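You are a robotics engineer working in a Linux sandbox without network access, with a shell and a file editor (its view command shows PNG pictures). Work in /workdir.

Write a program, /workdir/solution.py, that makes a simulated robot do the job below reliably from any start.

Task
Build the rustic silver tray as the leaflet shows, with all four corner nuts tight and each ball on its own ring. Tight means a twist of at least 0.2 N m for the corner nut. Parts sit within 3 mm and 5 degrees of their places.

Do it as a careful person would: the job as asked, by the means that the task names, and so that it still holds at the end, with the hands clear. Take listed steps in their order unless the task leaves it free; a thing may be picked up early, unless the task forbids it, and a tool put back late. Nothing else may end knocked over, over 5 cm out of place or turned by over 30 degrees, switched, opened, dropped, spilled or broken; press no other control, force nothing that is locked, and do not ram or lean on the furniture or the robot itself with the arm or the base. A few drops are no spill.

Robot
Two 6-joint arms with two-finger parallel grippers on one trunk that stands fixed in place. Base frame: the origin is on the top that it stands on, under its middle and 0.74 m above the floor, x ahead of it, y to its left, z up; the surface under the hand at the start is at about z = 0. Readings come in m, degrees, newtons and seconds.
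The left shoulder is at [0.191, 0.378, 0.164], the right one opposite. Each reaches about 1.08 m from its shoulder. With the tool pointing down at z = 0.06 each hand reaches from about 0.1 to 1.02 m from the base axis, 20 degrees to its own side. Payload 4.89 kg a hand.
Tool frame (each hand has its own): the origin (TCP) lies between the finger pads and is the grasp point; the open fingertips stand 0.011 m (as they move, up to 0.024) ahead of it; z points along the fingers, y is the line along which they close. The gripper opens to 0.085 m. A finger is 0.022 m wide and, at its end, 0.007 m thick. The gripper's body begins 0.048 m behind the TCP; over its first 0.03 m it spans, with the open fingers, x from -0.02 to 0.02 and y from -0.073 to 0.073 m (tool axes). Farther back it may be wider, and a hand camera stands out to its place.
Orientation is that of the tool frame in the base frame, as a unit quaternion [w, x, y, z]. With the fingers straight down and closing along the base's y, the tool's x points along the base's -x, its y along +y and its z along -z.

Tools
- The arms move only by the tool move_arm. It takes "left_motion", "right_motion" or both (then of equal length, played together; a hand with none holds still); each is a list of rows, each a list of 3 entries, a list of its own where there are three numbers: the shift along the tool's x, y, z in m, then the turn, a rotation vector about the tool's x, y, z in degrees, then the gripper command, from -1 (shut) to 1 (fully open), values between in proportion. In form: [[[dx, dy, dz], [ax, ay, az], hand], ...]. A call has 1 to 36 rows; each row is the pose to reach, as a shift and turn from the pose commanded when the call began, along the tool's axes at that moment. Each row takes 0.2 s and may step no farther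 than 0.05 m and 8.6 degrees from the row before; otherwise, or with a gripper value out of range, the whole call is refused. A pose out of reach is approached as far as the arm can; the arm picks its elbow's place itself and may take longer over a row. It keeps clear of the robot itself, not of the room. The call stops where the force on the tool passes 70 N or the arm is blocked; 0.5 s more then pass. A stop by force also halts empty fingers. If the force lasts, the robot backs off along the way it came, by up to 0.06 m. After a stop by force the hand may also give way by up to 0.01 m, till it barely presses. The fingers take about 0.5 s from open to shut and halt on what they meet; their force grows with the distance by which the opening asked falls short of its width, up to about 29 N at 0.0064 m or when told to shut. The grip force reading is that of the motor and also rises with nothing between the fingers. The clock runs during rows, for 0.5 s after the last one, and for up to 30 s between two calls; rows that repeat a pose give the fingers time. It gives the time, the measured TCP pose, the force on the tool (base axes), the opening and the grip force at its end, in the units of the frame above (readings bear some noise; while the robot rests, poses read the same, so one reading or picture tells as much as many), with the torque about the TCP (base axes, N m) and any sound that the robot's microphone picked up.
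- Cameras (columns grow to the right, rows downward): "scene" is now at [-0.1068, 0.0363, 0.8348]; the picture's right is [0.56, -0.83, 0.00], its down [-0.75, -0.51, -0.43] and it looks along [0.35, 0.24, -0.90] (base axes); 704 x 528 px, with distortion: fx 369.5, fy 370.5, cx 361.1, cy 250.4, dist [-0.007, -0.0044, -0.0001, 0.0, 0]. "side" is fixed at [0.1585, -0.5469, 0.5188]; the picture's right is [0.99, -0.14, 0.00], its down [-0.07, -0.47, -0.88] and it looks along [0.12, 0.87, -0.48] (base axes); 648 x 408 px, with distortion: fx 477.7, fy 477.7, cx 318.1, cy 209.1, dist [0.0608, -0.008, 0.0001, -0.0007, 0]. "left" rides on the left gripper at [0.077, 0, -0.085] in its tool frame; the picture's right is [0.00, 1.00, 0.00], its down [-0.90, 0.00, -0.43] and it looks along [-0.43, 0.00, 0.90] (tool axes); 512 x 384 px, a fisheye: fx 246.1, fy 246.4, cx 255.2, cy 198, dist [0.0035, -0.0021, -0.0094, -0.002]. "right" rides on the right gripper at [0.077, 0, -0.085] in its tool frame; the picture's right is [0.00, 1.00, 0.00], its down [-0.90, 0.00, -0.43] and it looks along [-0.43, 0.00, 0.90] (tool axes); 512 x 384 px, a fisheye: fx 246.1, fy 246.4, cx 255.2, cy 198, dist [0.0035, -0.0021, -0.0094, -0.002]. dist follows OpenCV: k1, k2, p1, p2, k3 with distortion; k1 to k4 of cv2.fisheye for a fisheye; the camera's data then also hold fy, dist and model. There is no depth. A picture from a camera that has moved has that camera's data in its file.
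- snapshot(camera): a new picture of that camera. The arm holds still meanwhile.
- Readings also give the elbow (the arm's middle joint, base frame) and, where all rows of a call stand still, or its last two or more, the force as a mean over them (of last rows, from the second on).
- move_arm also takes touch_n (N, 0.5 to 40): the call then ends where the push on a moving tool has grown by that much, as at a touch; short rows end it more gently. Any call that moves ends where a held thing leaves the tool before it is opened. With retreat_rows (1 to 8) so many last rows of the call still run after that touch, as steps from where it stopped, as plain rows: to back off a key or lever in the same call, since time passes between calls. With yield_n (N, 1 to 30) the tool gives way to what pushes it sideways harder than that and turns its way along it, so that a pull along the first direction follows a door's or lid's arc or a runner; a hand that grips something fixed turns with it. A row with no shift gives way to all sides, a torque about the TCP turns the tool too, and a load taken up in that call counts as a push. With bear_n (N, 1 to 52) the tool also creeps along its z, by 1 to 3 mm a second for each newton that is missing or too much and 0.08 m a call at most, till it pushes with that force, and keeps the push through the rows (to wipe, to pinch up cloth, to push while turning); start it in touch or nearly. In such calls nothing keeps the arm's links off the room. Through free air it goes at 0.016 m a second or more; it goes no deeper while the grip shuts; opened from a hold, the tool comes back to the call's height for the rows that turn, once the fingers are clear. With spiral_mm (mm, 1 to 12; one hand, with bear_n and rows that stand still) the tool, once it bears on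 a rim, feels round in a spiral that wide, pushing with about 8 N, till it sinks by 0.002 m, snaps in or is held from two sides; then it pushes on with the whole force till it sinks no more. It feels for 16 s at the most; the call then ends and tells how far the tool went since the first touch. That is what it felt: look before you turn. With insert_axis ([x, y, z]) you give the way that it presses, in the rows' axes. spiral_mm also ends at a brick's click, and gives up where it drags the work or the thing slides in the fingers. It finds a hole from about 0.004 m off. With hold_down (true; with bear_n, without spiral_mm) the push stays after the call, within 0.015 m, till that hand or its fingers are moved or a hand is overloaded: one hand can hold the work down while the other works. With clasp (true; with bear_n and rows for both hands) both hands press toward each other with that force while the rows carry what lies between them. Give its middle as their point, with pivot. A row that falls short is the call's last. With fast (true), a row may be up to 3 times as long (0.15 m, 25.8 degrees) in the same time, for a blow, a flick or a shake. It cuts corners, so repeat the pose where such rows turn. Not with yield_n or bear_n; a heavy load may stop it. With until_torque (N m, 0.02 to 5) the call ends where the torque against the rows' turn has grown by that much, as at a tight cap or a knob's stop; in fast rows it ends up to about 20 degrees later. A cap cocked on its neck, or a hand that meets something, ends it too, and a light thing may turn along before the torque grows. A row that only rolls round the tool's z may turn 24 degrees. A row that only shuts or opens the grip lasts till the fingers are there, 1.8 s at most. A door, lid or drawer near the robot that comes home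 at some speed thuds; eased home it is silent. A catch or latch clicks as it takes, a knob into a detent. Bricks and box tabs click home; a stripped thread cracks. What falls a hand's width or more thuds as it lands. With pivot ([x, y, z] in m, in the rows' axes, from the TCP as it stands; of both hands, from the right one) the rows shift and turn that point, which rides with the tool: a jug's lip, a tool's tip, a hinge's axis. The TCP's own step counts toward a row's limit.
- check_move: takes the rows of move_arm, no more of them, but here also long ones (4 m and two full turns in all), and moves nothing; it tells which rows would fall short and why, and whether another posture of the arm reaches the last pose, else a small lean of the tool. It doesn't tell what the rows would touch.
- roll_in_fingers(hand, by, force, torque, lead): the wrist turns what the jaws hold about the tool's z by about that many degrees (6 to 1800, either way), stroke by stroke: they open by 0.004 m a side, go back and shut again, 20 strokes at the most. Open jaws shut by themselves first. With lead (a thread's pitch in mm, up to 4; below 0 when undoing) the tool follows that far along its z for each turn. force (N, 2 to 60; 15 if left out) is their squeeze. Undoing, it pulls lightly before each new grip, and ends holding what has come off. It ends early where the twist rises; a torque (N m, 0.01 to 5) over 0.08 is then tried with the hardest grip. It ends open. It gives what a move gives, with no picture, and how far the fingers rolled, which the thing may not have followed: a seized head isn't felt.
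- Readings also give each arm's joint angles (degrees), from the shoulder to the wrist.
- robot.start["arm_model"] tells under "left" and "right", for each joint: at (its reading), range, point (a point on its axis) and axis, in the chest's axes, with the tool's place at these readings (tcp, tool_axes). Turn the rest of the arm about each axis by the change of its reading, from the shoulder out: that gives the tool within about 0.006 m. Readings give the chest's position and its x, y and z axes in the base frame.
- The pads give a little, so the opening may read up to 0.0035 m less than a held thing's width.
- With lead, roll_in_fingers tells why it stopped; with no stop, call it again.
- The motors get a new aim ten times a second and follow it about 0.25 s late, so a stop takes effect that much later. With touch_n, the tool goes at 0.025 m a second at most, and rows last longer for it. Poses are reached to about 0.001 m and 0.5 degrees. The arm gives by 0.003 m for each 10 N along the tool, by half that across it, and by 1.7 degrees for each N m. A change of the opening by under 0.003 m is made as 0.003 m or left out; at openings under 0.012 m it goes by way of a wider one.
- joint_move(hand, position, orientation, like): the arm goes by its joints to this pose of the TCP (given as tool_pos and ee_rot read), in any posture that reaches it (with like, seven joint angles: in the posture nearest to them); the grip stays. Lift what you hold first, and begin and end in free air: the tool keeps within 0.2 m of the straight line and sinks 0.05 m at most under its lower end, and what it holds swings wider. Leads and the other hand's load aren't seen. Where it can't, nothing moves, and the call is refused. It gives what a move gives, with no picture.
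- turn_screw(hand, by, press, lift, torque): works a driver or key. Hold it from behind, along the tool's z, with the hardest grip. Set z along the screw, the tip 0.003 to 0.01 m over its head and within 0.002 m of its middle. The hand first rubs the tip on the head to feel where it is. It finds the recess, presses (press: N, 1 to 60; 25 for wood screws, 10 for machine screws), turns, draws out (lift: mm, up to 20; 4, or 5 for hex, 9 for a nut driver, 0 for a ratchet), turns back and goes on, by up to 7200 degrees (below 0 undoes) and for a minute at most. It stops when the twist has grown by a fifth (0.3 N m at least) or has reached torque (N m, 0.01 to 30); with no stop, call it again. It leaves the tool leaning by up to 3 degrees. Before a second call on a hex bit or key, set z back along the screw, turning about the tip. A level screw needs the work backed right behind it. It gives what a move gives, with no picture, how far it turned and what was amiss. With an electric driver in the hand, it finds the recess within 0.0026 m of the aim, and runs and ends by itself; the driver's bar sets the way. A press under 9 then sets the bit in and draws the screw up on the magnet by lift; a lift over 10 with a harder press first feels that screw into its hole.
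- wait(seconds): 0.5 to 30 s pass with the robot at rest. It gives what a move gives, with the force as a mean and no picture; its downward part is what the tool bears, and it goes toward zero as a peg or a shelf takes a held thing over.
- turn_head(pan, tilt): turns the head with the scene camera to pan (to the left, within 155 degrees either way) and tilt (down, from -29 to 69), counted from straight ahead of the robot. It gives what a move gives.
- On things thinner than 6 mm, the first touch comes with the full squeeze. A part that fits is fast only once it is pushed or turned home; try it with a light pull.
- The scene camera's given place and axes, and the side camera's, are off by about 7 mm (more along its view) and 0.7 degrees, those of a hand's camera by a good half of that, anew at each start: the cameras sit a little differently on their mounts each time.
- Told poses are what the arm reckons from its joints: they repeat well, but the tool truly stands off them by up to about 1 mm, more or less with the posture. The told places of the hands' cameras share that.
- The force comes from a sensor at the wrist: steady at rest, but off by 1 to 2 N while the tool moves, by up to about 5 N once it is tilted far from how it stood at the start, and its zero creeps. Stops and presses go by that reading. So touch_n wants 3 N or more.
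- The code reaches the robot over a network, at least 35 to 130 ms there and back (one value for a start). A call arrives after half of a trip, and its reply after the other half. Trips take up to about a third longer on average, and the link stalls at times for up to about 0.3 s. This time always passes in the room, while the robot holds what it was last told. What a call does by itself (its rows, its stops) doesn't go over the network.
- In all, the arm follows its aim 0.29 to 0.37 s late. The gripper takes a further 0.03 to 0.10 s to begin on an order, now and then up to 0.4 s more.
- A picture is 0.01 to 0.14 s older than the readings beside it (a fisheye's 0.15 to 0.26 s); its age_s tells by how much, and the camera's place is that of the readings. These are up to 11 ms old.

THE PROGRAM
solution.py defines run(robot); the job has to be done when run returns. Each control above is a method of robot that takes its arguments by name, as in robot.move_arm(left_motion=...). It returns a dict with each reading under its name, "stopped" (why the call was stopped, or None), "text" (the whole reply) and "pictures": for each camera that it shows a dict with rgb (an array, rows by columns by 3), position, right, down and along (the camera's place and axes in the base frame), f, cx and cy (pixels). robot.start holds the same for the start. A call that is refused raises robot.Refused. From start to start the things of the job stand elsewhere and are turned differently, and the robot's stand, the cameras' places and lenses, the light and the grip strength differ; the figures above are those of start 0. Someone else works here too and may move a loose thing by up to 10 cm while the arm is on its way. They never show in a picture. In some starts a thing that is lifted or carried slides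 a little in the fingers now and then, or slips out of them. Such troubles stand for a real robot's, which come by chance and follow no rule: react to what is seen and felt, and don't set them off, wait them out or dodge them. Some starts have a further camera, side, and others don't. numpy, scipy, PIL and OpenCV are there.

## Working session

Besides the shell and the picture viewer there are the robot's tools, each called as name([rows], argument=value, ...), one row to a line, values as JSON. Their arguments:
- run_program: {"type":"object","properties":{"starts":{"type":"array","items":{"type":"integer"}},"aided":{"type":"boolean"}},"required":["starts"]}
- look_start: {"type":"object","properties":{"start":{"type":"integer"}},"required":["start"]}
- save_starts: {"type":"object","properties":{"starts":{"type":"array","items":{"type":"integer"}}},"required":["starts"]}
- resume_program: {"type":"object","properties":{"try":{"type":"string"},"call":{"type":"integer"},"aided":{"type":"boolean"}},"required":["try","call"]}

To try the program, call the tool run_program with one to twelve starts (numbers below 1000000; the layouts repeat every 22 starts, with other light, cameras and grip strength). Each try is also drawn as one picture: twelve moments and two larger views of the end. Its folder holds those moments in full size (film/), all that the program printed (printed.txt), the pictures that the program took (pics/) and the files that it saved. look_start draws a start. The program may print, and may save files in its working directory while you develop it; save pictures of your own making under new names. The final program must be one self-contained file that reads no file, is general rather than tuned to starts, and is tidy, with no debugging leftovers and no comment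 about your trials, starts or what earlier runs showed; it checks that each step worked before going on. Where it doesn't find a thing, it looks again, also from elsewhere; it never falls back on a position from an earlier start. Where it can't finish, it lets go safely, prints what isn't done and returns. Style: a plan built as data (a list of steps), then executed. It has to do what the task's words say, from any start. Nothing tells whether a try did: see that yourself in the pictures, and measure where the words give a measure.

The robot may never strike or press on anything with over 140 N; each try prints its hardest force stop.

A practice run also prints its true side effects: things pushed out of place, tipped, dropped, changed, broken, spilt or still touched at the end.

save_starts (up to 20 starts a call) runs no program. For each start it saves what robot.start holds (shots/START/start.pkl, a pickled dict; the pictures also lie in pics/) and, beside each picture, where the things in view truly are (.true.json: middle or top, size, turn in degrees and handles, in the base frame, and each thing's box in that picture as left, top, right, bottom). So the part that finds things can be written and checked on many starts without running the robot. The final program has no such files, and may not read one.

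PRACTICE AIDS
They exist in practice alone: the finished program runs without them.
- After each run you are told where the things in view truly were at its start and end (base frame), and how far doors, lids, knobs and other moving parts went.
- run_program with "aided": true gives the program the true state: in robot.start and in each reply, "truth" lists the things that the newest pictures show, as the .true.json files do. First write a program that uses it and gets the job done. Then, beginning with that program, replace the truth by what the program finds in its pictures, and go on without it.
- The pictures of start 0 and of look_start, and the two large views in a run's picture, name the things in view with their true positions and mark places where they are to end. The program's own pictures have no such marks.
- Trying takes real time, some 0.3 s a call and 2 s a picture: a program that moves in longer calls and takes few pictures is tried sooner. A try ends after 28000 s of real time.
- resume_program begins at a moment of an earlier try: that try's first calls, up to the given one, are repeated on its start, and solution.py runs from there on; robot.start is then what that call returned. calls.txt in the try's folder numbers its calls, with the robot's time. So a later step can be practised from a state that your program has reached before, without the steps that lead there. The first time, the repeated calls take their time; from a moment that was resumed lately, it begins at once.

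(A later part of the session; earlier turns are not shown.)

```bash
cd /workdir; cat src/3_arm.py src/4_grips.py
```

```text
# ---------------------------------------------------------------- the arms

SIDES = {'left': 1, 'right': -1}
DOWN = turn(y=180)
SHOULDER_HEIGHT, UPPER_ARM, FOREARM, ARM_LENGTH = 0.164, 0.425, 0.392, 0.8165
WRIST_ASIDE, WRIST_AHEAD, HAND_LENGTH = 0.134, 0.1, 0.242
SHOULDER_SWEEP = 0.19
CAMERA_PLACE = [0.077, 0.0, -0.085]
FULL_GAP = 0.085
STILL_ROWS = 3


class Trouble(Exception):
    """A step did not go as planned; the message says how."""


class Arm:
    """One arm with its gripper and camera. The readings are shared between the two arms."""

    def __init__(self, robot, hand, readings):
        self.robot, self.hand, self.readings = robot, hand, readings
        self.side = SIDES[hand]
        self.base = np.array(robot.start['arm_model'][hand]['point'][0][:2])
        self.mount = np.zeros(6)
        self.opening = FULL_GAP
        self.held = None
        self.aim = None
        self.mishaps = []

    @property
    def tool(self):
        w, x, y, z = self.readings[self.hand + '_ee_rot']
        pose = shift(*self.readings[self.hand + '_tool_pos'])
        pose[:3, :3] = Rotation.from_quat([x, y, z, w]).as_matrix()
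        return pose

    @property
    def gap(self):
        return self.readings[self.hand + '_finger_gap']

    @property
    def torque(self):
        """The torque about the upright with which the hand is turning something clockwise."""
        return self.readings[self.hand + '_moment'][2]

    def load(self):
        """The held part, in the base frame."""
        return self.held.moved(self.tool)

    def heading(self, point):
        """The direction of the arm's plane when the wrist stands over this point."""
        x, y = point[:2] - self.base
        return np.degrees(np.arctan2(y, x) + self.side * np.arcsin(min(1.0, WRIST_ASIDE / np.hypot(x, y))))

    def posture(self, tool):
        """For a tool pose: the heading, how far out and up from the shoulder the forearm ends, and the wrist's roll."""
        wrist = tool[:3, 3] - HAND_LENGTH * tool[:3, 2]
        heading = self.heading(wrist)
        ahead, aside = turn(z=heading)[:3, :2].T
        link = unit(np.cross(tool[:3, 2], aside))
        end = wrist - WRIST_AHEAD * link - [*self.base, SHOULDER_HEIGHT]
        roll = np.degrees(np.arctan2(-link @ tool[:3, 1], -link @ tool[:3, 0]))
        return heading, end @ ahead, end[2], roll

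    def leeway(self, tool):
        """How far a pose is from the limits of reach and roll, the own shoulder, the mast and the other arm."""
        heading, out, up, roll = self.posture(tool)
        span = np.hypot(out, up)
        rise = np.arctan2(up, out) + np.arccos(np.clip((UPPER_ARM ** 2 + span ** 2 - FOREARM ** 2) / (2 * UPPER_ARM * span), -1, 1))
        elbow = self.base + turn(z=heading)[:2, :2] @ [UPPER_ARM * np.cos(rise), -self.side * WRIST_ASIDE]
        flange, tip, camera = apply(tool, [[0, 0, -0.2], [0, 0, 0], CAMERA_PLACE])[:, :2]
        nearest = np.interp(tool[2, 3], [0.035, 0.085], [0.247, 0.226]) + 0.0005 * tilt_of(tool)
        other_base = self.base * [1, -1]
        return min(ARM_LENGTH - span,
                   up + SHOULDER_HEIGHT - 0.14,
                   (171 - abs(roll)) / 1000,
                   np.linalg.norm(flange - self.base) - nearest,
                   np.linalg.norm(elbow) - 0.072,
                   min(np.linalg.norm(tip), np.linalg.norm(flange)) - 0.1,
                   min(np.linalg.norm(tip - other_base), np.linalg.norm(flange - other_base)) - 0.145,
                   np.linalg.norm(camera - other_base) - 0.1)

    def room(self, tool, points):
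        """How far points that the tool carries stay from the mast and the shoulders, seen from above."""
        shoulder = self.base + turn(z=self.posture(tool)[0])[:2, :2] @ [0, -self.side * WRIST_ASIDE]
        columns = [(self.base, 0.11), (shoulder, 0.12), (self.base * [1, -1], SHOULDER_SWEEP + 0.02), (np.zeros(2), 0.09)]
        return min(np.linalg.norm(points[:, :2] - middle, axis=1).min() - radius for middle, radius in columns)

    def raised(self, tool, height):
        """The pose moved straight up or down to the height, or as high as the arm reaches."""
        _, out, up, _ = self.posture(tool)
        room = np.sqrt(max((ARM_LENGTH - 0.002) ** 2 - out ** 2, 0.0)) - up
        return shift(z=min(height - tool[2, 3], room)) @ tool

    def play(self, path, openings=None, **options):
        """Moves through these poses, one row each. Returns why it stopped, or None."""
        start, self.aim = self.tool, path[-1]
        openings = [self.opening] * len(path) if openings is None else openings
        for first in range(0, len(path), 36):
            steps = [untwist(inverse(start) @ pose) for pose in path[first:first + 36]]
            rows = [[step[:3].tolist(), step[3:].tolist(), 2 * opening / FULL_GAP - 1]
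                    for step, opening in zip(steps, openings[first:])]
            try:
                self.readings.update(self.robot.move_arm(**{self.hand + '_motion': rows}, **options))
            except self.robot.Refused as refusal:
                raise Trouble(f'a move of the {self.hand} arm was refused: {refusal}') from refusal
            start, self.opening = path[first + len(rows) - 1], openings[first + len(rows) - 1]
            if self.readings['stopped']:
                break
        return self.readings['stopped']

    def follow(self, path):
        """Moves through free air and comes to rest."""
        stopped = self.play(path + [path[-1]] * STILL_ROWS)
        miss = untwist(inverse(self.tool) @ path[-1])
        if stopped or np.linalg.norm(miss[:3]) > 0.02 or np.linalg.norm(miss[3:]) > 4:
            raise Trouble(f'the {self.hand} arm did not get to {path[-1][:3, 3].round(3)}: {stopped or "it fell short"}')

    def go(self, goal):
        self.follow(line(self.tool, goal))

    def swing(self, goal, height):
        """The way from above the tool to above a goal: round the arm's base, and no farther ahead than its ends."""
        ends = [self.raised(pose, max(height, pose[2, 3])) for pose in (self.tool, goal)]
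        ahead = max(ends[0][0, 3], ends[1][0, 3], self.base[0] + 0.33) - self.base[0]

        def polar(pose):
            x, y = pose[:2, 3] - self.base
            lean = untwist(inverse(turn(z=yaw_of(pose)) @ DOWN) @ pose)[3:]
            roll = self.posture(pose)[3]
            return np.r_[np.arctan2(y, x), np.hypot(x, y), max(height, pose[2, 3]),
                         roll + wrap(yaw_of(pose) - self.heading(pose[:3, 3]) - roll), lean]

        first, last = polar(ends[0]), polar(ends[1])

        def between(share):
            bearing, radius, z, roll, *lean = first + (last - first) * share
            wide = min(0.33, min(first[1], last[1]) + 0.2 * abs(last[0] - first[0]) + 0.001 * abs(last[3] - first[3]))
            radius += max(0.0, wide - radius) * min(1.0, 4 * share, 4 - 4 * share)
            radius = min(radius, ahead / max(np.cos(bearing), 1e-3))
            point = self.base + radius * np.array([np.cos(bearing), np.sin(bearing)])
            return self.raised(shift(*point, z) @ turn(z=roll + self.heading(point)) @ DOWN @ turn(*lean), z)

        return [between(share) for share in np.linspace(0, 1, 121)]

    def travel(self, goal, height=0.2):
        """Rises, swings over to the goal, and comes down."""
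        swing = self.swing(goal, height)
        self.follow(thin(line(self.tool, swing[0], 0.01) + swing + line(swing[-1], goal, 0.01), self.tool))

    def settle(self, goal, within, points=((0, 0, 0),)):
        """Brings these points of the tool closely to where the goal has them, coming in from a little above."""
        for _ in range(4):
            if np.linalg.norm((apply(self.tool, points) - apply(goal, points)) * [1, 1, 0.3], axis=1).max() < within:
                break
            detour = shift(z=0.006) @ goal
            self.follow(line(self.tool, detour) + [detour, goal])

    def lower(self, goal, touch=4.0):
        """Moves slowly to the pose, but stops at a touch. Returns whether it touched."""
        return bool(self.play(line(self.tool, goal, 0.004) + [goal], touch_n=touch))

    def feel_round(self):
        """Presses lightly downward while the hand goes round in shrinking circles."""
        path = [shift(*turn(z=60 * k)[:2, 0] * radius) @ self.tool for k, radius in enumerate(np.linspace(0.0025, 0, 24))]
        self.play(path, bear_n=4, insert_axis=(-self.tool[2, :3]).tolist())

    def set_opening(self, opening):
        self.play([self.tool] * 3, [opening] * 3)

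    def park(self):
        """Turns the arm to the back, so that its shoulder leaves the bench to the other arm."""
        point = self.base + 0.48 * turn(z=150 * self.side)[:2, 0]
        goal = shift(*point, 0.3) @ turn(z=self.heading(point)) @ DOWN
        if apart(self.tool, goal) > 0.03:
            self.travel(goal, 0.3)

    def look(self):
        picture = self.robot.snapshot(camera=self.hand)['pictures'][self.hand]
        return View(picture, self.tool, self.gap, self.mount)


def line(start, goal, stride=0.04):
    """The poses of a straight move, in steps that one row may take."""
    change = untwist(inverse(start) @ goal)
    count = int(max(np.linalg.norm(change[:3]) / stride, np.linalg.norm(change[3:]) / 8)) + 1
    return [start @ twist(change * k / count) for k in range(1, count + 1)]


def thin(path, start):
    """The fewest of a path's closely spaced poses that rows can follow."""
    kept = [start]
    for pose, following in zip(path, path[1:]):
        step = untwist(inverse(kept[-1]) @ following)
        if np.linalg.norm(step[:3]) > 0.045 or np.linalg.norm(step[3:]) > 8:
            kept += line(kept[-1], pose, 0.046)
    return kept[1:] + line(kept[-1], path[-1], 0.046)


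# ---------------------------------------------------------------- choosing a grip

def blocks(thing):
    """Rounded boxes (pose, half sizes, rounding) that cover a thing."""
    kind = thing.kind
    if kind.upright:
        return blocks(Thing(kind.upright, thing.pose @ stance(kind)))
    middle = thing.pose @ shift(z=kind.height / 2)
    if is_round(kind):
        return [(middle, [0, 0, 0], kind.width / 2)]
    found = [(middle, [kind.length / 2, kind.width / 2, kind.height / 2], 0.0)]
    if kind is HANDLE:
        found.append((thing.pose @ shift(z=BAR_HEIGHT - 0.012), [BAR_HALF, 0, 0.012], BAR_RADIUS))
    if kind.shape in ('floor', 'tray'):
        found = [(thing.pose @ shift(*post), [0, 0, POST_TOP - POST_RADIUS], POST_RADIUS) for post in POSTS]
    return found


class Obstacles:
    def __init__(self, things, extra=()):
        poses, halves, roundings = zip(*[block for thing in things for block in blocks(thing)], *extra)
        self.frames, self.halves, self.roundings = inverse(poses), np.array(halves), np.array(roundings)

    def distance(self, points):
        """The least distance of the points from the obstacles; below zero one is inside."""
        local = points @ self.frames[:, :3, :3].transpose(0, 2, 1) + self.frames[:, None, :3, 3]
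        beyond = abs(local) - self.halves[:, None]
        distances = np.linalg.norm(np.maximum(beyond, 0), axis=2) + np.minimum(beyond.max(axis=2), 0)
        return (distances - self.roundings[:, None]).min()


@functools.lru_cache
def hand_points(gap):
    """Points all over the gripper, its camera and the wrist, in the tool frame."""
    solids = gripper_boxes(gap) + [box([0.06, -0.02, -0.11], [0.095, 0.02, -0.07]),
                                   box([-0.035, -0.035, -0.28], [0.035, 0.035, -0.12])]
    return np.vstack([np.vstack([solid, (solid[:4] + solid[4:]) / 2, (solid[::2] + solid[1::2]) / 2]) for solid in solids])


def grips(kind):
    """Ways to hold a part: (cost, the tool's pose in the part's frame)."""
    offsets = {0.28: [0.045, 0.03, 0.06, 0.0], 0.18: [0.0, -0.015, 0.015]}.get(kind.length, [0.0])
    if kind.shape == 'ball' or kind.upright is NUT:
        middle, lowest = kind.height / 2, kind.height / 2 - (0.008 if kind.upright else 0.012)
    elif kind.upright:
        middle, lowest = kind.height - 0.007, kind.height - 0.013
    else:
        middle, lowest = 0.007, 0.003 if kind is NUT else 0.001
    facings = (0, 180) if kind.upright in (NUT, HANDLE) else (0,)
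    for offset, facing, lean in itertools.product(offsets, facings, (0, 12, -12, 24, -24, 34)):
        depth = (middle - lowest - 0.011 * abs(np.sin(np.radians(lean)))) / np.cos(np.radians(lean))
        grip = shift(offset, 0, middle) @ turn(z=facing) @ turn(x=180) @ turn(y=lean) @ shift(z=depth - finger_reach(kind.width))
        yield 0.08 * abs(lean) + 15 * abs(offset - offsets[0]), grip


def spins(kind):
    """The turns about its upright axis under which a part looks the same."""
    step = 15 if is_round(kind) else 360 if kind.upright in (NUT, HANDLE) else 180
    return [turn(z=angle) for angle in range(0, 360, step)]


def landings(kind, spot):
    """The poses in which a part can be let go to end upright at a spot; a toppled one falls the last bit by itself."""
    if kind.upright is None:
        return [spot @ spin for spin in spins(kind)]
    tip = {NUT: turn(y=-55), HANDLE: turn(x=-62)}.get(kind.upright, turn(x=-45)) @ shift(z=-kind.height / 2)
    tip = shift(z=-apply(tip, corners(kind))[:, 2].min()) @ tip
    return [spot @ spin @ tip for spin in spins(kind.upright)]


def off_the_bench(tool, gap, top):
    """The tool's pose, lifted if need be so that the fingers clear a top of this height."""
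    return shift(z=max(0.0, top + 0.001 - apply(tool, hand_points(gap))[:, 2].min())) @ tool


def strain(arm, tool, gap, obstacles):
    """The cost of coming straight down to a pose with the fingers this wide; infinite if it can't be done."""
    leeway = min(arm.leeway(tool), arm.leeway(shift(z=max(0.03, 0.115 - tool[2, 3])) @ tool))
    room = obstacles.distance(apply(tool, hand_points(gap))) if leeway > 0 else -1.0
    if room < -0.002:
        return np.inf
    mishaps = sum(apart(tool, other) < 0.09 and abs(wrap(yaw_of(tool) - yaw_of(other))) < 45 for other in arm.mishaps)
    return 400 * max(0.0, 0.007 - room) + 10 * max(0.0, 0.03 - room) + 100 * max(0.0, 0.012 - leeway) + 1.5 * mishaps


def opening_to_take(kind):
    return kind.width + 0.014


def opening_to_leave(kind):
    return kind.width + 0.008


def holding_frame(thing):
    """The frame in which a lying part is gripped. The jaws follow half of a slat's roll and undo the rest."""
    roll = np.degrees(np.arcsin(thing.pose[2, 1]))
    middle = shift(z=thing.kind.height / 2)
    return thing.pose @ middle @ turn(x=-roll / 2) @ inverse(middle)


@dataclass
class Route:
    """How one arm takes a thing, under which spin and by which grip, and the pose in which it leaves it."""
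    cost: float
    arm: Arm
    thing: Thing
    spin: np.ndarray
    grip: np.ndarray
    goal: np.ndarray

    def taking(self):
        """The tool's pose at the pick."""
        return off_the_bench(holding_frame(self.thing) @ self.spin @ self.grip, opening_to_take(self.thing.kind), 0.0)


def best_route(arms, thing, goals, at_pick, at_goal, drawback):
    """The cheapest way for one arm to bring a thing to one of the goals, or None."""
    kind, frame, routes = thing.kind, holding_frame(thing), []
    for arm, (cost, grip) in itertools.product(arms, grips(kind)):
        if routes and cost > min(route.cost for route in routes):
            continue
        picks = [strain(arm, frame @ spin @ grip, opening_to_take(kind), at_pick) + 0.002 * abs(yaw_of(frame @ spin @ grip))
                 for spin in spins(kind)]
        if min(picks) < np.inf:
            places = [strain(arm, goal @ grip, opening_to_leave(kind), at_goal) + drawback(arm, goal @ grip) for goal in goals]
            cost += min(picks) + min(places) + 2 * apart(goals[0], shift(*arm.base))
            routes.append(Route(cost, arm, thing, spins(kind)[np.argmin(picks)], grip, goals[np.argmin(places)]))
    return min((route for route in routes if route.cost < np.inf), key=lambda route: route.cost, default=None)
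```

```bash
cd /workdir; cat src/5_bench.py src/7_plan.py
```

```text
# ---------------------------------------------------------------- what is on the bench

KIT = {LONG_SLAT: 4, SHORT_SLAT: 2, HANDLE: 2, NUT: 4, RING: 4,
       WHITE_BALL: 1, LARGE_BALL: 1, SMALL_BALL: 1, GOLD_BALL: 1}
BARE_PEGS = tuple(Thing(PEG, shift(*peg, FLOOR.height)) for peg in PEGS)
MAP_CELL, MAP_CORNER = 0.004, np.array([0.0, -1.0])
HOVER_HEIGHT = 0.15
MOUNT_SPREAD = [0.003, 0.003, 0.005, 0.4, 0.4, 0.4]


class Bench:
    """Finds the tray and the loose parts, and keeps track of them."""

    def __init__(self, robot):
        readings = dict(robot.start)
        self.arms = [Arm(robot, hand, readings) for hand in SIDES]
        self.tray = None
        self.mounted = []
        self.loose = []
        self.refuted = []
        self.free_map = None
        self.back = 0.7
        self.ends = (-1.0, 1.0)

    def use(self, arm):
        for other in self.arms:
            if other is not arm:
                other.park()
        return arm

    def built(self):
        """The parts on the tray, in the base frame."""
        return [thing.moved(self.tray.pose) for thing in self.mounted]

    def mount(self, thing):
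        """Notes a part as built in."""
        self.set_mounted(self.mounted + [thing.moved(inverse(self.tray.pose))])
        self.loose = [other for other in self.loose if self.could_be_loose(other)]

    def set_mounted(self, things):
        """With parts on it, the tray is seen by its pegs, and once rings hide these, by the top of its frame."""
        rim = tuple(thing for thing in things if thing.kind.shape in ('slat', 'nut') and thing.pose[2, 3] > 0.03)
        marks = rim if any(thing.kind is RING for thing in things) else BARE_PEGS
        self.mounted, self.tray = things, replace(self.tray, kind=TRAY, marks=marks)

    def known(self, kind):
        """The loose parts of a kind, upright or not."""
        return [thing for thing in self.loose if kind in (thing.kind, thing.kind.upright)]

    def wanted(self, kind):
        """How many parts of a kind are still to be built in."""
        return KIT[kind] - sum(thing.kind is kind for thing in self.mounted)

    def missing(self, kind):
        return self.wanted(kind) > len(self.known(kind))

    def could_be_loose(self, thing):
        """Whether any of a thing's kind are left, and its spot is not taken by a built part."""
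        taken = self.mounted and Obstacles(self.built()).distance(apply(thing.pose, spine(thing.kind))) < 0.003
        return self.wanted(thing.kind.upright or thing.kind) > 0 and not taken

    def look_alikes(self, kind):
        """The kind, with the loose ones that might be taken for it, both upright and toppled."""
        kinds = [other for other in KIT
                 if self.wanted(other) and other.colour == kind.colour and (other.length > 0.1) == (kind.length > 0.1)]
        return kinds + [TOPPLED[other] for other in kinds if other in TOPPLED]

    def on_tray(self, thing):
        over = abs(apply(inverse(self.tray.pose) @ thing.pose, spine(thing.kind))[:, :2])
        return (over < [FLOOR.length / 2 + 0.01, FLOOR.width / 2 + 0.01]).all(axis=1).any()

    def obstacles(self, but=None, signs=False):
        """All known things but one, the leaflet, and if asked the signs behind the mats."""
        extra = [(shift(self.back + 0.025) @ turn(y=31) @ shift(0.05, 0, 0.15), [0.05, 2, 0.16], 0.0)]
        if signs:
            extra.append((shift(self.back + 0.01), [0.01, 2, 0.04], 0.0))
        return Obstacles([self.tray, *self.built(), *(thing for thing in self.loose if thing is not but)], extra)

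    def overview(self, arm, pose):
        self.use(arm).opening = FULL_GAP
        arm.travel(arm.raised(pose, pose[2, 3]), pose[2, 3])
        return arm.look()

    def plausible(self, thing, view):
        """Whether a sighting can be a loose part: it lies on the bench, and is neither a print nor a built part."""
        x, y, z = thing.pose[:3, 3]
        if not (x < self.back + 0.1 and self.ends[0] < y < self.ends[1] and -0.006 < z < 0.1 and self.could_be_loose(thing)):
            return False
        return thing.kind.length > 0.1 or view.stands_out(thing) or (bool(self.mounted) and self.on_tray(thing))

    def note(self, things, view):
        """Adds what was seen in a view to the known loose parts, and returns it."""
        seen = distinct(thing for thing in things if self.plausible(thing, view))
        older = [thing for thing in self.loose
                 if not any(thing.kind.colour == new.kind.colour and overlap(thing, new) for new in seen)]
        self.loose = distinct(older + seen)
        return seen

    def scan(self, view, kinds, radius):
        """Notes the parts of these kinds that lie on the bench under a view."""
        view = view.without(self.built()) if self.mounted else view
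        return self.note([thing for kind in kinds for thing in detect(view, Thing(kind, shift(*view.tool[:2, 3], MAT_TOP)), radius)
                          if not any(thing.kind is other.kind and overlap(thing, other) for other in self.refuted)], view)

    def survey(self):
        """Looks along the bench from its middle outward, and calibrates both hand cameras on the floor."""
        views, floors = [], []
        for arm in self.arms:
            for aside in (0.1, 0.3, 0.5, 0.7):
                view = self.overview(arm, shift(0.335, aside * arm.side, 0.3) @ DOWN)
                views.append(view)
                floors += detect(view, Thing(FLOOR, shift(*view.tool[:2, 3]), marks=BARE_PEGS), 0.2)
        if not floors:
            raise Trouble('the floor is not in sight')
        self.tray = distinct(floors)[0]
        for arm in sorted(self.arms, key=lambda arm: -np.linalg.norm(arm.base - self.tray.pose[:2, 3])):
            self.calibrate(arm)
        seen = [thing for view in views for thing in self.scan(view, KIT, 0.23)]
        ends = [abs(thing.pose[0, 0]) * LONG_SLAT.length / 2 + thing.pose[0, 3] for thing in seen if thing.kind is LONG_SLAT]
        if not ends:
            raise Trouble('no long slat is in sight')
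        self.back = np.median(ends) + 0.012
        self.map_bench(views)
        seen = distinct(thing for thing in seen
                        if thing.pose[0, 3] < self.back + 0.01 and self.ends[0] < thing.pose[1, 3] < self.ends[1])
        self.loose = [thing for kind, count in KIT.items() for thing in [t for t in seen if t.kind is kind][:count]]

    def views_of_tray(self, arm):
        """Tool poses from which an arm sees the whole tray, from three sides."""
        out = self.tray.pose[:2, 3] - arm.base
        point = arm.base + unit(out) * np.clip(np.linalg.norm(out), 0.3, 0.76)
        over = shift(*point) @ turn(z=np.degrees(np.arctan2(out[1], out[0])))
        return [over @ shift(0, y, z) @ turn(z=yaw) @ DOWN
                for y, z, yaw in ((0.06, 0.2, 0), (0, 0.15, 100), (0, 0.15, -100), (-0.06, 0.2, 0))]

    def calibrate(self, arm):
        """Finds how a hand's camera really sits: where the floor is the same in views from all sides."""
        views = []
        for pose in self.views_of_tray(arm):
            self.use(arm).travel(pose, 0.16)
            views.append(arm.look())
        seen = detect(views[0], self.tray, 0.15)
        if not seen:
            raise Trouble('the floor is no longer where it was')
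        spread = [0.01, 0.01, 0, 0, 0, 3]
        floor = fit(seen[0], views, spread, (10, 6, 4, 2, 2), MOUNT_SPREAD)
        floor = fit(replace(floor, pose=level(floor.pose)), views, spread, (4, 2, 2), MOUNT_SPREAD)
        if min(view.match(floor) for view in views) < 0.7:
            arm.mount[:] = 0
            raise Trouble(f'the {arm.hand} camera\'s views of the floor disagree')
        self.tray = floor

    def track(self, views):
        """Refines the tray's pose in these views. Returns whether they show it about where it was."""
        if self.tray.marks[0].kind is PEG:
            views = [view.without(self.built()) for view in views]
        fits = [fit(self.tray, views, lying_spread(TRAY), windows) for windows in ((6, 4, 2, 2), (2, 2, 2))]
        tray = max(fits, key=lambda found: found.score)
        if not sure(tray) or apart(tray.pose, self.tray.pose) > 0.01:
            return False
        self.tray = replace(tray, pose=level(tray.pose))
        return True

    def find_tray(self, arm):
        """Looks at the tray from above, from more sides if need be. Returns the view that shows it.

        The pegs' pattern repeats itself, so a tray that has moved has to show itself whole.
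        """
        for pose in self.views_of_tray(arm):
            self.use(arm).travel(pose, 0.3 if arm.held else 0.2)
            view = arm.look().without([arm.load()] if arm.held else [])
            if self.track([view]):
                return view
            for tray in detect(view, self.tray, 0.15):
                if sum(share > 0.35 for share in view.shares(tray)) >= max(4, len(tray.marks) - 1):
                    self.tray = replace(tray, pose=level(tray.pose))
                    return view
        raise Trouble('the tray is not in sight')

    def look_twice(self, arm, point, yaw=0, height=0.23):
        """Views of a spot from two sides."""
        out = point - arm.base
        point = arm.base + unit(out) * np.clip(np.linalg.norm(out) + 0.03, 0.31, 0.74)
        over = shift(*point, height) @ turn(z=arm.heading(point) + yaw)
        self.use(arm).opening = FULL_GAP
        views = []
        for side in (1, -1):
            arm.travel(arm.raised(over @ shift(0.03 * side, 0.06 * side) @ DOWN, height))
            views.append(arm.look())
        return views

    def look_round(self, arm, kind, point):
        """Looks for a missing part round a spot, however it may lie there."""
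        for yaw in (0, 90):
            views = self.look_twice(arm, point, yaw)
            self.note([thing for other in self.look_alikes(kind) for thing in detect_anywhere(views, other, point, 0.16)], views[0])
            if not self.missing(kind):
                return

    def search(self, kind):
        """Looks over the tray and then over the whole bench, till all parts of a kind are accounted for."""
        middle = self.tray.pose[:2, 3]
        if self.mounted:
            self.look_round(min(self.arms, key=lambda arm: np.linalg.norm(arm.base - middle)), kind, middle)
        for x, height, yaw in [(0.3, 0.28, 0), (0.2, 0.22, 90), (0.42, 0.22, 0)]:
            for arm in sorted(self.arms, key=lambda arm: -arm.tool[0, 3]):
                for y in np.arange(0.02, abs(self.ends[arm.side > 0]), 0.65 * height) * arm.side:
                    pose = shift(x, y, height) @ turn(z=np.copysign(yaw, y - arm.base[1])) @ DOWN
                    if self.missing(kind) and arm.leeway(pose) > 0:
                        self.scan(self.overview(arm, pose), self.look_alikes(kind), 0.9 * height)
        if self.missing(kind):
            self.refuted = []

    def map_bench(self, views):
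        """Notes for each cell of the bench its distance from anything that is neither bare bench nor the floor."""
        cells = np.moveaxis(np.indices((160, 500)), 0, -1) * MAP_CELL + MAP_CORNER
        ground = np.dstack([cells, np.full(cells.shape[:2], MAT_TOP / 2)])
        on_floor = abs(apply(inverse(self.tray.pose), ground)[..., :2])
        free = (on_floor < [FLOOR.length / 2 + 0.006, FLOOR.width / 2 + 0.006]).all(axis=2)
        for view in views:
            pixels = view.project(ground)
            near = abs(ground[..., 1] - view.tool[1, 3]) < 0.22
            free |= near & view.shows(pixels) & is_colour(sample(view.tones, pixels), 'bench')
        free &= ground[..., 0] < self.back + 0.028
        free = cv2.morphologyEx(free.astype(np.uint8), cv2.MORPH_CLOSE, np.ones((4, 4), np.uint8))
        self.free_map = cv2.distanceTransform(free, cv2.DIST_L2, 5) * MAP_CELL
        bare = ground[self.free_map > 0.015][:, 1]
        self.ends = (min(bare.min(), 0.0) - 0.04, max(bare.max(), 0.0) + 0.04)

    def margin(self, kind, poses):
        """How much free bench there is round a part at each of these poses."""
        grid = [(x * kind.length / 2, y * kind.width / 2, 0, 1) for x in np.linspace(-1, 1, 15) for y in np.linspace(-1, 1, 9)]
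        x, y = np.moveaxis((poses[..., :2, :] @ np.transpose(grid) - MAP_CORNER[:, None]) / MAP_CELL, -2, 0)
        return ndimage.map_coordinates(self.free_map, [x, y], order=1).min(axis=-1)


def spine(kind):
    """Points through the middle of a part."""
    reach = max(0.0, kind.length / 2 - 0.02)
    return np.linspace([-reach, 0, kind.height / 2], [reach, 0, kind.height / 2], 25)


def anchors(kind):
    """The points of a part that have to meet the tray: a slat's holes, or the middle."""
    return [(*hole, 0) for hole in holes(kind)] if kind.shape == 'slat' else [(0, 0, 0)]


def misfit(thing, place):
    """How far, on the level, a part is from a place, whichever way round it lies."""
    points = apply(thing.pose, anchors(thing.kind))[:, :2]
    wanted = apply(place, anchors(thing.kind))[:, :2]
    return min(np.linalg.norm(points - order, axis=1).max() for order in (wanted, wanted[::-1]))


# ---------------------------------------------------------------- the plan

@dataclass
class Step:
    """One step of the job: a skill of the builder, with the kind of part and its place on the floor."""
    title: str
    skill: str
    arguments: tuple = ()


def make_plan():
    plan = [Step('find the parts', 'survey'), Step('lay the floor within reach', 'position_floor')]
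    x, y = POSTS[0]
    for layer, kind in enumerate([LONG_SLAT, SHORT_SLAT, LONG_SLAT, HANDLE], 1):
        for count, side in enumerate((1, -1), 1):
            place = shift(0, side * y) if kind is LONG_SLAT else shift(side * x) @ turn(z=90)
            plan.append(Step(f'layer {layer}: {kind.name} {count}', 'fit_in', (kind, shift(z=layer * FLOOR.height) @ place)))
    for count, post in enumerate(POSTS, 1):
        plan.append(Step(f'cap nut {count}', 'fasten', (NUT, shift(*post, 5 * FLOOR.height))))
    for count, peg in enumerate(PEGS, 1):
        plan.append(Step(f'ring {count}', 'fit_in', (RING, shift(*peg, FLOOR.height))))
    balls = []
    for kind, peg in zip([WHITE_BALL, LARGE_BALL, SMALL_BALL, GOLD_BALL], PEGS):
        radius = kind.width / 2
        sunk = radius - np.sqrt(radius ** 2 - RING_BORE ** 2)
        balls.append((kind, shift(*peg, FLOOR.height + RING.height - sunk)))
    plan += [Step(kind.name, 'fit_in', (kind, place)) for kind, place in balls]
    plan += [Step(f'check the {kind.name}', 'check', (kind, place)) for kind, place in balls]
    return plan + [Step('take the hands away', 'withdraw')]


ATTEMPTS = 8


def carry_out(builder, step):
    """Tries a step, and again after clearing up whatever went wrong. Returns whether it was done."""
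    builder.route = None
    for arm in builder.arms:
        arm.mishaps.clear()
    for attempt in range(ATTEMPTS):
        try:
            if attempt:
                builder.recover()
            getattr(builder, step.skill)(*step.arguments)
            print('done:', step.title)
            return True
        except Trouble as trouble:
            print(f'{step.title}: {trouble}')
    return False


def run(robot):
    builder, plan = Builder(robot), make_plan()
    for index, step in enumerate(plan):
        if not carry_out(builder, step):
            carry_out(builder, plan[-1])
            print('not done:', '; '.join(left.title for left in plan[index:-1] or [step]))
            return
    print('the tray is built')
```

```bash
cd /workdir; cat src/6_skills.py
```

```text
# ---------------------------------------------------------------- handling the parts

LINE_UP_HEIGHT = POST_TOP + 0.006
TOLERANCE = {'slat': 0.0007, 'nut': 0.0005, 'ring': 0.0006, 'ball': 0.002}
THREAD_PITCH, STROKE_GAP = 0.00125, 0.034
SNUG_TORQUE, TIGHT_TORQUE, AIMED_TORQUE = 0.14, 0.2, 0.26
NUT_GRIP = next(grips(NUT))[1]


class Builder(Bench):
    """The skills that the plan's steps call on."""

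    def __init__(self, robot):
        super().__init__(robot)
        self.vacated = []
        self.route = None

    def post_strain(self, floors):
        """The cost of working on the four posts of a floor at each of these poses."""
        posts = (floors @ np.array([(*post, 0, 1) for post in POSTS]).T)[..., :2, :]
        out = np.array([np.linalg.norm(posts - arm.base[:, None], axis=-2) for arm in self.arms])
        costs = np.interp(out, [0.229, 0.233, 0.28, 0.5, 0.55, 0.888, 0.892], [10, 1.5, 0, 0, 4, 5, 12]).min(axis=0)
        return (costs + np.interp(out.min(axis=0), [SHOULDER_SWEEP, SHOULDER_SWEEP + 0.01], [100, 0])).sum(axis=-1)

    def floor_path(self):
        """The poses by which the floor slides and turns over bare bench to where its posts are easiest to reach."""
        steps = np.arange(-16, 17)
        slides = np.array([[shift(x, y) for y in 0.01 * steps] for x in 0.01 * steps])
        poses = slides[:, :, None] @ np.array([self.tray.pose @ turn(z=yaw) for yaw in 6.5 * steps])
        room = self.margin(FLOOR, poses)
        toll = 4 * np.maximum(0.02 - room, 0) + 2 * (room < 0.003)
        lengths = 0.03 * np.linalg.norm(np.indices((3, 3, 3)) - 1, axis=0)
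        effort = np.full(room.shape, 1e6)
        effort[16, 16, 16] = 0
        for _ in range(80):
            effort = np.minimum(effort, ndimage.grey_erosion(effort, structure=-lengths, mode='nearest') + toll)
        cost = effort + self.post_strain(poses) + 60 * np.maximum(0.026 - room, 0) + 10 * (room < 0.01) + 0.8 * (effort > 0)
        cells = [np.array(np.unravel_index(cost.argmin(), cost.shape))]
        effort = np.pad(effort, 1, constant_values=1e6)
        while (cells[-1] != 16).any():
            x, y, yaw = cells[-1]
            around = effort[x:x + 3, y:y + 3, yaw:yaw + 3] + np.where(lengths > 0, lengths, 1e6)
            cells.append(cells[-1] + np.unravel_index(around.argmin(), around.shape) - 1)
        return [poses[tuple(cell)] for cell in reversed(cells)]

    def slide_floor(self, path):
        """Takes the floor by a middle peg along the path, as far as one grip allows."""
        obstacles, gap, options = self.obstacles(), PEG.width + 0.012, []
        for arm, peg, spin in itertools.product(self.arms, BARE_PEGS[1:3], spins(PEG)):
            grip = peg.pose @ spin @ shift(z=finger_reach(gap)) @ DOWN
            way = list(itertools.takewhile(lambda tool: arm.leeway(tool) > 0.002, (floor @ grip for floor in path)))
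            if len(way) > 1:
                cost = strain(arm, way[0], gap, obstacles) + self.blindness(way[0]) + apart(way[-1], shift(*arm.base))
                options.append((cost - len(way), arm, grip, len(way)))
        if not options:
            raise Trouble('no peg of the floor is within reach')
        _, arm, grip, count = min(options, key=lambda option: option[0])
        self.use(arm).opening = gap
        arm.travel(arm.raised(path[0] @ grip, HOVER_HEIGHT))
        if self.track([arm.look()]) and np.linalg.norm(self.tray.pose[:2] - path[0][:2], axis=0).max() < 0.02:
            arm.settle(shift(z=0.012) @ self.tray.pose @ grip, 0.001)
            arm.lower(shift(z=-0.004) @ self.tray.pose @ grip)
            arm.set_opening(0.0)
            if abs(arm.gap - PEG.width) < 0.004:
                grip = inverse(self.tray.pose) @ shift(z=0.0005) @ arm.tool
                way = [floor @ grip for floor in path[1:count]]
                arm.play([pose for ends in zip([arm.tool, *way], way) for pose in line(*ends, 0.008)], touch_n=15)
                self.tray = replace(self.tray, pose=level(arm.tool @ inverse(grip)))
            arm.set_opening(gap)
            arm.go(arm.raised(arm.tool, HOVER_HEIGHT))
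        self.find_tray(arm)

    def position_floor(self):
        """Moves the floor to where every post is within reach and clear of the arms' shoulders."""
        for _ in range(4):
            path = self.floor_path()
            if len(path) == 1:
                break
            self.slide_floor(path)
        if self.post_strain(self.tray.pose) >= 100:
            raise Trouble('the floor still lies too near an arm')

    def blindness(self, tool):
        """The cost of the tray's marks that the camera would not see from above this tool pose."""
        x, y, _ = apply(inverse(tool) @ self.tray.pose, [mark.pose[:3, 3] for mark in self.tray.marks]).T
        return 0.25 * np.sum((x < -0.06) | (x > 0.135) | (abs(y) > 0.2))

    def route_to_tray(self, thing, place):
        at_goal = self.obstacles(thing)

        def drawback(arm, tool):
            if thing.kind is not NUT:
                return self.blindness(tool)
            first, last = stroke_range(arm, tool, at_goal) if tilt_of(tool) < 1 else (0, 0)
            return self.blindness(tool) + (200 / (last - first) + 0.005 * abs(first + last) if last - first > 40 else np.inf)

        goals = landings(thing.kind, self.tray.pose @ place)
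        return best_route(self.arms, thing, goals, self.obstacles(thing, signs=True), at_goal, drawback)

    def free_spots(self, kind):
        """Poses for a part to be set down: where others of its kind lay, and on bare bench from the middle outward."""
        obstacles = self.obstacles(signs=True)
        grid = [shift(x, y) for y in sorted(np.arange(-0.5, 0.501, 0.025), key=abs) for x in (0.32, 0.38, 0.26)]
        bare = [spot for spot in grid if self.margin(kind, spot) > 0.025 and apart(spot, self.tray.pose) > 0.2 + kind.length / 2]
        vacated = [level(thing.pose, thing.pose[2, 3]) for thing in self.vacated if thing.kind is kind]
        return [spot for spot in vacated + bare if obstacles.distance(apply(spot, spine(kind))) > kind.width / 2 + 0.015]

    def route_to_bench(self, things, kind, place):
        """The way for one of these things to a spot from which, upright, it can go on to its place; or None."""
        spots = (spot for spot in self.free_spots(kind) if cost_of(self.route_to_tray(Thing(kind, spot), place)) < 8)
        routes = []
        for spot in itertools.islice(spots, 8):
            for thing in things:
                obstacles = self.obstacles(thing, signs=True)
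                routes.append(best_route(self.arms, thing, landings(thing.kind, spot), obstacles, obstacles,
                                         lambda arm, tool: 0.1 * tilt_of(tool)))
            if min(map(cost_of, routes)) < 9:
                break
        return min(routes, key=cost_of, default=None)

    def choose(self, kind, place):
        """The route for the next part of a kind, and whether it leads straight to the place.

        A part that has fallen on the tray or on other parts goes first.
        """
        if not self.known(kind):
            self.search(kind)
        in_the_way = [thing for thing in self.known(kind) if self.on_tray(thing) or thing.pose[2, 3] > 0.016]
        for things in filter(None, (in_the_way, self.known(kind))):
            routes = [self.route_to_tray(thing, place) for thing in things if thing.kind is kind]
            if any(routes):
                return min(filter(None, routes), key=lambda route: route.cost - 2 * route.thing.score), True
            route = self.route_to_bench(things, kind, place)
            if route:
                return route, False
        things = self.known(kind)
        self.loose = [thing for thing in self.loose if thing not in things]
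        raise Trouble(f'no arm can bring the {kind.name} to its place' if things else f'no loose {kind.name} is in sight')

    def examine(self, route):
        """Looks at a route's thing from aside and from above. Returns whether it lies as the route expects."""
        arm, expected, tool = self.use(route.arm), route.thing, route.taking()
        arm.opening = min(opening_to_take(expected.kind) + 0.02, FULL_GAP)
        height = max(HOVER_HEIGHT, tool[2, 3] + 0.1)
        above = arm.raised(tool, height)
        asides = [arm.raised(above @ shift(x, y), height) for x in (-0.05, 0.0) for y in (0.06, -0.06)]
        aside = max(asides, key=lambda pose: min(arm.leeway(pose), 0.005))
        arm.travel(aside)
        views = [arm.look()]
        arm.go(above)
        views.append(arm.look())
        self.loose.remove(expected)
        thing = measure(expected, views)
        if not (sure(thing) and all(view.has_colours(thing) for view in views)):
            self.refuted.append(expected)
            self.look_round(arm, expected.kind.upright or expected.kind, expected.pose[:2, 3])
            return False
        self.loose.append(thing)
        route.thing = thing
        change = untwist(inverse(expected.pose) @ thing.pose)
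        return np.linalg.norm(change[:3]) < 0.006 and np.linalg.norm(change[3:]) < 5

    def grasp(self, route):
        """Takes a route's thing and lifts it."""
        arm, thing, tool = route.arm, route.thing, route.taking()
        arm.opening = opening_to_take(thing.kind)
        arm.settle(shift(z=thing.kind.height + 0.008) @ tool, 0.0007)
        if arm.lower(tool):
            if arm.tool[2, 3] > tool[2, 3] + 0.005:
                raise Trouble(f'the fingers met something on the way down to the {thing.kind.name}')
            arm.go(shift(z=0.001) @ arm.tool)
        arm.set_opening(0.0)
        if abs(arm.gap - thing.kind.width) > 0.004:
            raise Trouble(f'the fingers missed the {thing.kind.name}')
        self.loose.remove(thing)
        if not self.on_tray(thing) and thing.pose[2, 3] < 0.013 and tilt_of(thing.pose) < 3:
            self.vacated.append(thing)
        arm.held = Thing(thing.kind, inverse(route.grip) @ shift(z=tool[2, 3] - arm.tool[2, 3]))
        arm.go(arm.raised(arm.tool, max(0.085, arm.tool[2, 3] + 0.04) + 0.05 * self.on_tray(thing)))
        self.inspect(arm)

    def inspect(self, arm):
        """Checks that the part is still held, and measures how it lies in the fingers. Returns the view past it."""
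        kind = arm.held.kind
        if arm.gap < kind.width - 0.004:
            raise Trouble(f'the {kind.name} slipped out of the fingers')
        view = arm.look()
        thing = arm.load()
        if kind.upright is None:
            if not thing.score:
                thing = fit(thing, [view], [0.003, 0.001, 0, 0, 0, 0 if is_round(kind) else 0.2])
            slid = fit(thing, [view], [0.004, 0, 0.004 * is_round(kind), 0, 0, 0], (10, 6, 4, 2, 2))
            if np.linalg.norm(slid.pose[:3, 3] - thing.pose[:3, 3]) > 0.0015 and slid.score > view.match(thing) + 0.08:
                thing = slid
        arm.held = thing.moved(inverse(view.tool))
        return view.without([thing])

    def carry(self, arm, goal):
        """Takes the held part to a pose of the tool, no higher than the things on the way require."""
        obstacles, load = self.obstacles(), apply(arm.held.pose, spine(arm.held.kind))
        points = np.vstack([load, hand_points(arm.held.kind.width)])

        def clear(tool):
            return (obstacles.distance(apply(tool, points)) > 0.02 and obstacles.distance(apply(tool, load)) > 0.035
                    and (arm.held.kind.length < 0.1 or arm.room(tool, apply(tool, load)) > 0))

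        heights = (height for height in (0.13, 0.16, 0.2) if all(map(clear, arm.swing(goal, height)[::3])))
        arm.travel(goal, next(heights, 0.3))

    def line_up(self, arm, place):
        """Brings the held part over its place, just above the height of the posts, as the camera sees both."""
        kind = arm.held.kind

        def goal(height=LINE_UP_HEIGHT):
            return shift(z=height - place[2, 3]) @ self.tray.pose @ place @ inverse(arm.held.pose)

        overhead = 0.125 if any(thing.kind is HANDLE for thing in self.mounted) else 0.1
        self.carry(arm, arm.raised(goal(), goal(overhead)[2, 3]))
        views = [self.inspect(arm)]
        if not self.track(views):
            views = [self.find_tray(arm)]
        if apart(arm.tool, goal()) > 0.005 or arm.tool[2, 3] > goal(overhead)[2, 3] + 0.02:
            self.carry(arm, arm.raised(goal(), goal(overhead)[2, 3]))
        for _ in range(4):
            if arm.leeway(goal()) < -0.005:
                raise Trouble(f'the place of the {kind.name} is out of reach')
            arm.settle(goal(), TOLERANCE[kind.shape], apply(arm.held.pose, anchors(kind)))
            self.track(views + [self.inspect(arm)])
            if misfit(arm.load(), self.tray.pose @ place) < 1.2 * TOLERANCE[kind.shape]:
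                break

    def let_go(self, arm):
        """Opens the fingers and rises. Returns the part as it was left."""
        thing = arm.load()
        arm.set_opening(opening_to_leave(thing.kind))
        arm.held = None
        if thing.kind.upright:
            arm.go(arm.tool @ shift(z=-0.04))
        arm.go(arm.raised(arm.tool, HOVER_HEIGHT + 0.02))
        return thing

    def set_down(self, arm, goal):
        """Leaves the held part on the bench, in this pose."""
        kind = arm.held.kind
        tool = off_the_bench(goal @ inverse(arm.held.pose), opening_to_leave(kind), 0.0)
        self.carry(arm, shift(z=0.03) @ tool)
        arm.lower(shift(z=-0.006) @ tool)
        thing = self.let_go(arm)
        if kind.upright:
            self.look_round(arm, kind.upright, goal[:2, 3])
        else:
            self.loose.append(replace(thing, score=0.9))

    def put_aside(self, arm):
        """Sets the held part down at the handiest free spot."""
        kind, grip, obstacles = arm.held.kind, inverse(arm.held.pose), self.obstacles(signs=True)
        goals = [goal for spot in self.free_spots(kind.upright or kind) for goal in landings(kind, spot)]
        if not goals:
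            raise Trouble(f'there is no room to set the {kind.name} down')
        self.set_down(arm, min(goals, key=lambda goal: strain(arm, goal @ grip, opening_to_leave(kind), obstacles)
                               + apart(goal, arm.tool) + 0.002 * abs(wrap(yaw_of(goal @ grip) - yaw_of(arm.tool)))))

    def bring(self, kind, place):
        """Gets a part of the kind lined up over the place. Returns the arm that holds it, and the place as turned for it."""
        for _ in range(8):
            route, direct = self.choose(kind, place)
            turned = inverse(self.tray.pose) @ route.goal
            if self.examine(route):
                self.grasp(route)
                if direct:
                    self.route = replace(route, goal=turned)
                    self.line_up(route.arm, turned)
                    return route.arm, turned
                self.set_down(route.arm, route.goal)
        raise Trouble(f'the {kind.name} is never where it was last seen')

    def above(self, arm, place):
        """How far the held part is above its place."""
        return arm.load().pose[2, 3] - place[2, 3]

    def press_home(self, arm, place, within):
        """Lowers the held part, feeling for the way where it is held up. Returns whether it came this near its place."""
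        for _ in range(3):
            arm.lower(shift(z=-self.above(arm, place) - 0.003) @ arm.tool)
            if self.above(arm, place) < within:
                return True
            arm.feel_round()
        return self.above(arm, place) < within

    def sighted(self, arm, kind, place):
        """Looks at a place from two sides. If a part sits there, notes it as built in. Returns whether it does."""
        views = self.look_twice(arm, (self.tray.pose @ place)[:2, 3], height=0.2)
        if not self.track([view.without([Thing(kind, self.tray.pose @ place)]) for view in views]):
            self.find_tray(arm)
        expected = self.tray.pose @ place
        thing = fit(Thing(kind, expected), views, [0.003, 0.003, 0.003, 0, 0, 0] if is_round(kind) else [0.002, 0.002, 0.003, 0, 2, 1])
        heights = apply(thing.pose, anchors(kind))[:, 2] - expected[2, 3]
        seen = thing.score > (0.28 if kind is HANDLE else 0.48) and any(view.has_colours(thing) for view in views)
        if not seen or misfit(thing, expected) > 0.0035 or abs(heights).max() > 0.004:
            return False
        self.mount(Thing(kind, shift(*thing.pose[:2, 3], expected[2, 3]) if is_round(kind) else expected))
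        return True

    def confirm(self, arm, kind, place):
        """Checks by sight that the part just let go sits at its place, and notes it as built in."""
        view = arm.look()
        if is_round(kind) and self.track([view.without([Thing(kind, self.tray.pose @ place)])]):
            thing = fit(Thing(kind, self.tray.pose @ place), [view], [0.003, 0.003, 0, 0, 0, 0])
            if sure(thing) and view.has_colours(thing) and misfit(thing, self.tray.pose @ place) < 0.003:
                return self.mount(thing)
        if not self.sighted(arm, kind, place):
            raise Trouble(f'the {kind.name} does not sit at its place')

    def arrived(self, kind, place):
        """Whether a part sits at its place although the last attempt to bring it there ended in trouble."""
        return self.route is not None and self.sighted(self.route.arm, kind, place)

    def slip_on(self, arm, place):
        """Works the held slat over its posts' tips and shoulders. Returns whether it got down to its place."""
        arm.lower(shift(z=POST_SHOULDER + 0.003 - arm.load().pose[2, 3]) @ arm.tool)
        for _ in range(3):
            arm.feel_round()
            if arm.gap < LONG_SLAT.width - 0.004:
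                raise Trouble(f'the {arm.held.kind.name} slipped out of the fingers')
            if arm.load().pose[2, 3] < POST_SHOULDER - 0.002:
                arm.lower(shift(z=-self.above(arm, place) - 0.003) @ arm.tool, 6)
            if self.above(arm, place) < 0.006:
                return True
        return False

    def nest(self, arm, place):
        """Lowers the held ring round its peg, or the held ball on its ring. Returns whether it rests at its place."""
        kind = arm.held.kind
        ready = shift(z=0.012 - self.above(arm, place)) @ arm.tool
        arm.go(ready)
        arm.settle(ready, TOLERANCE[kind.shape], apply(arm.held.pose, anchors(kind)))
        if kind is RING:
            return self.press_home(arm, place, 0.002)
        return arm.lower(shift(z=-0.022) @ ready) and self.above(arm, place) < 0.007

    def fit_in(self, kind, place):
        """Slips a slat or a handle over two posts, or sets a ring or a ball at its peg."""
        if self.arrived(kind, place):
            return
        arm, place = self.bring(kind, place)
        lower = self.slip_on if kind.shape == 'slat' else self.nest
        if not lower(arm, place):
            arm.go(arm.raised(arm.tool, 0.125))
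            self.line_up(arm, place)
            if not lower(arm, place):
                raise Trouble(f'the {kind.name} does not go down to its place')
        self.let_go(arm)
        self.confirm(arm, kind, place)

    def check(self, kind, place):
        """Looks at a ball once more, and puts it back if it has left its ring."""
        arm = max(self.arms, key=lambda arm: arm.tool[0, 3])
        self.set_mounted([thing for thing in self.mounted if thing.kind is not kind])
        if not self.sighted(arm, kind, place):
            self.fit_in(kind, place)

    def regain_nut(self):
        """Feels for a nut on the post of the last attempt. Returns whether the fingers now hold one there."""
        arm, tool = self.use(self.route.arm), self.tray.pose @ self.route.goal @ NUT_GRIP
        arm.opening = opening_to_take(NUT)
        arm.travel(arm.raised(tool, HOVER_HEIGHT))
        self.track([arm.look()])
        tool = self.tray.pose @ self.route.goal @ NUT_GRIP
        arm.settle(shift(z=0.035) @ tool, 0.0007)
        if not arm.lower(tool):
            arm.set_opening(0.0)
            if abs(arm.gap - NUT.width) < 0.002:
                arm.held = Thing(NUT, inverse(NUT_GRIP))
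                return True
            arm.set_opening(opening_to_take(NUT))
        arm.go(arm.raised(arm.tool, HOVER_HEIGHT))
        return False

    def fasten(self, kind, place):
        """Sets a cap nut on a post and screws it tight."""
        if self.route is None or not self.regain_nut():
            if not self.press_home(*self.bring(kind, place), 0.0092):
                raise Trouble('the cap nut does not go onto the post')
        arm, place = self.route.arm, self.route.goal
        try:
            self.screw(arm, place)
        finally:
            self.let_go(arm)
        self.mount(Thing(kind, self.tray.pose @ place))

    def screw(self, arm, place):
        """Turns the held nut down its post, stroke by stroke, till the torque measured at rest shows it tight."""
        seated = self.tray.pose @ place @ NUT_GRIP
        first, last = stroke_range(arm, seated, self.obstacles())
        seated[:2, 3] = arm.load().pose[:2, 3]
        start = seated @ turn(z=first)
        arm.go(shift(z=arm.tool[2, 3] - start[2, 3]) @ start)

        def regrip():
            back = helix(arm.tool, wrap(yaw_of(arm.tool) - yaw_of(start) + 90) - 90, 23)
            arm.play([arm.tool, *back, start, start, start], [STROKE_GAP] * (len(back) + 3) + [0.0])
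            if arm.gap < NUT.width - 0.004:
                raise Trouble('the cap nut came off the post')

        turned = 0
        while not arm.play(helix(arm.tool, last - first, 23), until_torque=SNUG_TORQUE):
            turned += last - first
            if turned > 9 * 360:
                raise Trouble('the cap nut does not take the thread')
            regrip()
        self.tighten(arm, regrip, last - first)

    def tighten(self, arm, regrip, stroke):
        """Turns on in small steps. A weak grip slips before the aimed torque, and adds a brisk stroke instead."""
        torques = []
        for _ in range(4):
            arm.set_opening(STROKE_GAP)
            zero = arm.torque
            regrip()
            for pose in helix(arm.tool, min(50, stroke), 5):
                arm.play([pose])
                torques.append(arm.torque - zero)
                if torques[-1] > AIMED_TORQUE:
                    return
            regrip()
            arm.play(helix(arm.tool, stroke, 23), until_torque=1.5 * AIMED_TORQUE)
            if max(torques) > TIGHT_TORQUE:
                return
        raise Trouble('the cap nut does not get tight')

    def free_hand(self, arm):
        """Lifts a hand clear and sets down whatever it holds. Returns the part that it has lost, if any."""
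        lost = None
        if arm.held and arm.gap < arm.held.kind.width - 0.004:
            lost, arm.held = arm.load(), None
        elif arm.held is None and arm.tool[2, 3] < 0.13:
            arm.set_opening(min(FULL_GAP, max(arm.opening, arm.gap + 0.008)))
        arm.go(arm.raised(arm.tool, max(HOVER_HEIGHT, arm.tool[2, 3])))
        if arm.held:
            self.put_aside(arm)
        return lost

    def recover(self):
        """Frees both hands, and looks for what fell."""
        for arm in self.arms:
            arm.mishaps += [arm.aim] * (arm.aim is not None)
            lost = self.free_hand(arm)
            if lost:
                kind = lost.kind.upright or lost.kind
                self.look_round(arm, kind, lost.pose[:2, 3])
                if self.missing(kind):
                    self.search(kind)

    def withdraw(self):
        """Takes both hands, empty, away from the bench."""
        for arm in self.arms:
            self.free_hand(arm)
        for arm in self.arms:
            arm.park()


def cost_of(route):
    return route.cost if route else np.inf


def stroke_range(arm, tool, obstacles):
    """How far the open fingers can roll backward and forward from this pose on a post."""
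    def free(angle):
        rolled = tool @ turn(z=angle)
        return arm.leeway(rolled) > 0.001 and obstacles.distance(apply(rolled, hand_points(STROKE_GAP))) > 0.002

    return [max(itertools.takewhile(free, range(0, 91 * sense, 10 * sense)), key=abs, default=0) for sense in (-1, 1)]


def helix(tool, angle, pace):
    """The poses by which a hand rolls so far, following a nut along its thread."""
    angles = np.linspace(0, angle, int(abs(angle) / pace) + 2)[1:]
    return [tool @ shift(z=THREAD_PITCH * angle / 360) @ turn(z=angle) for angle in angles]
```

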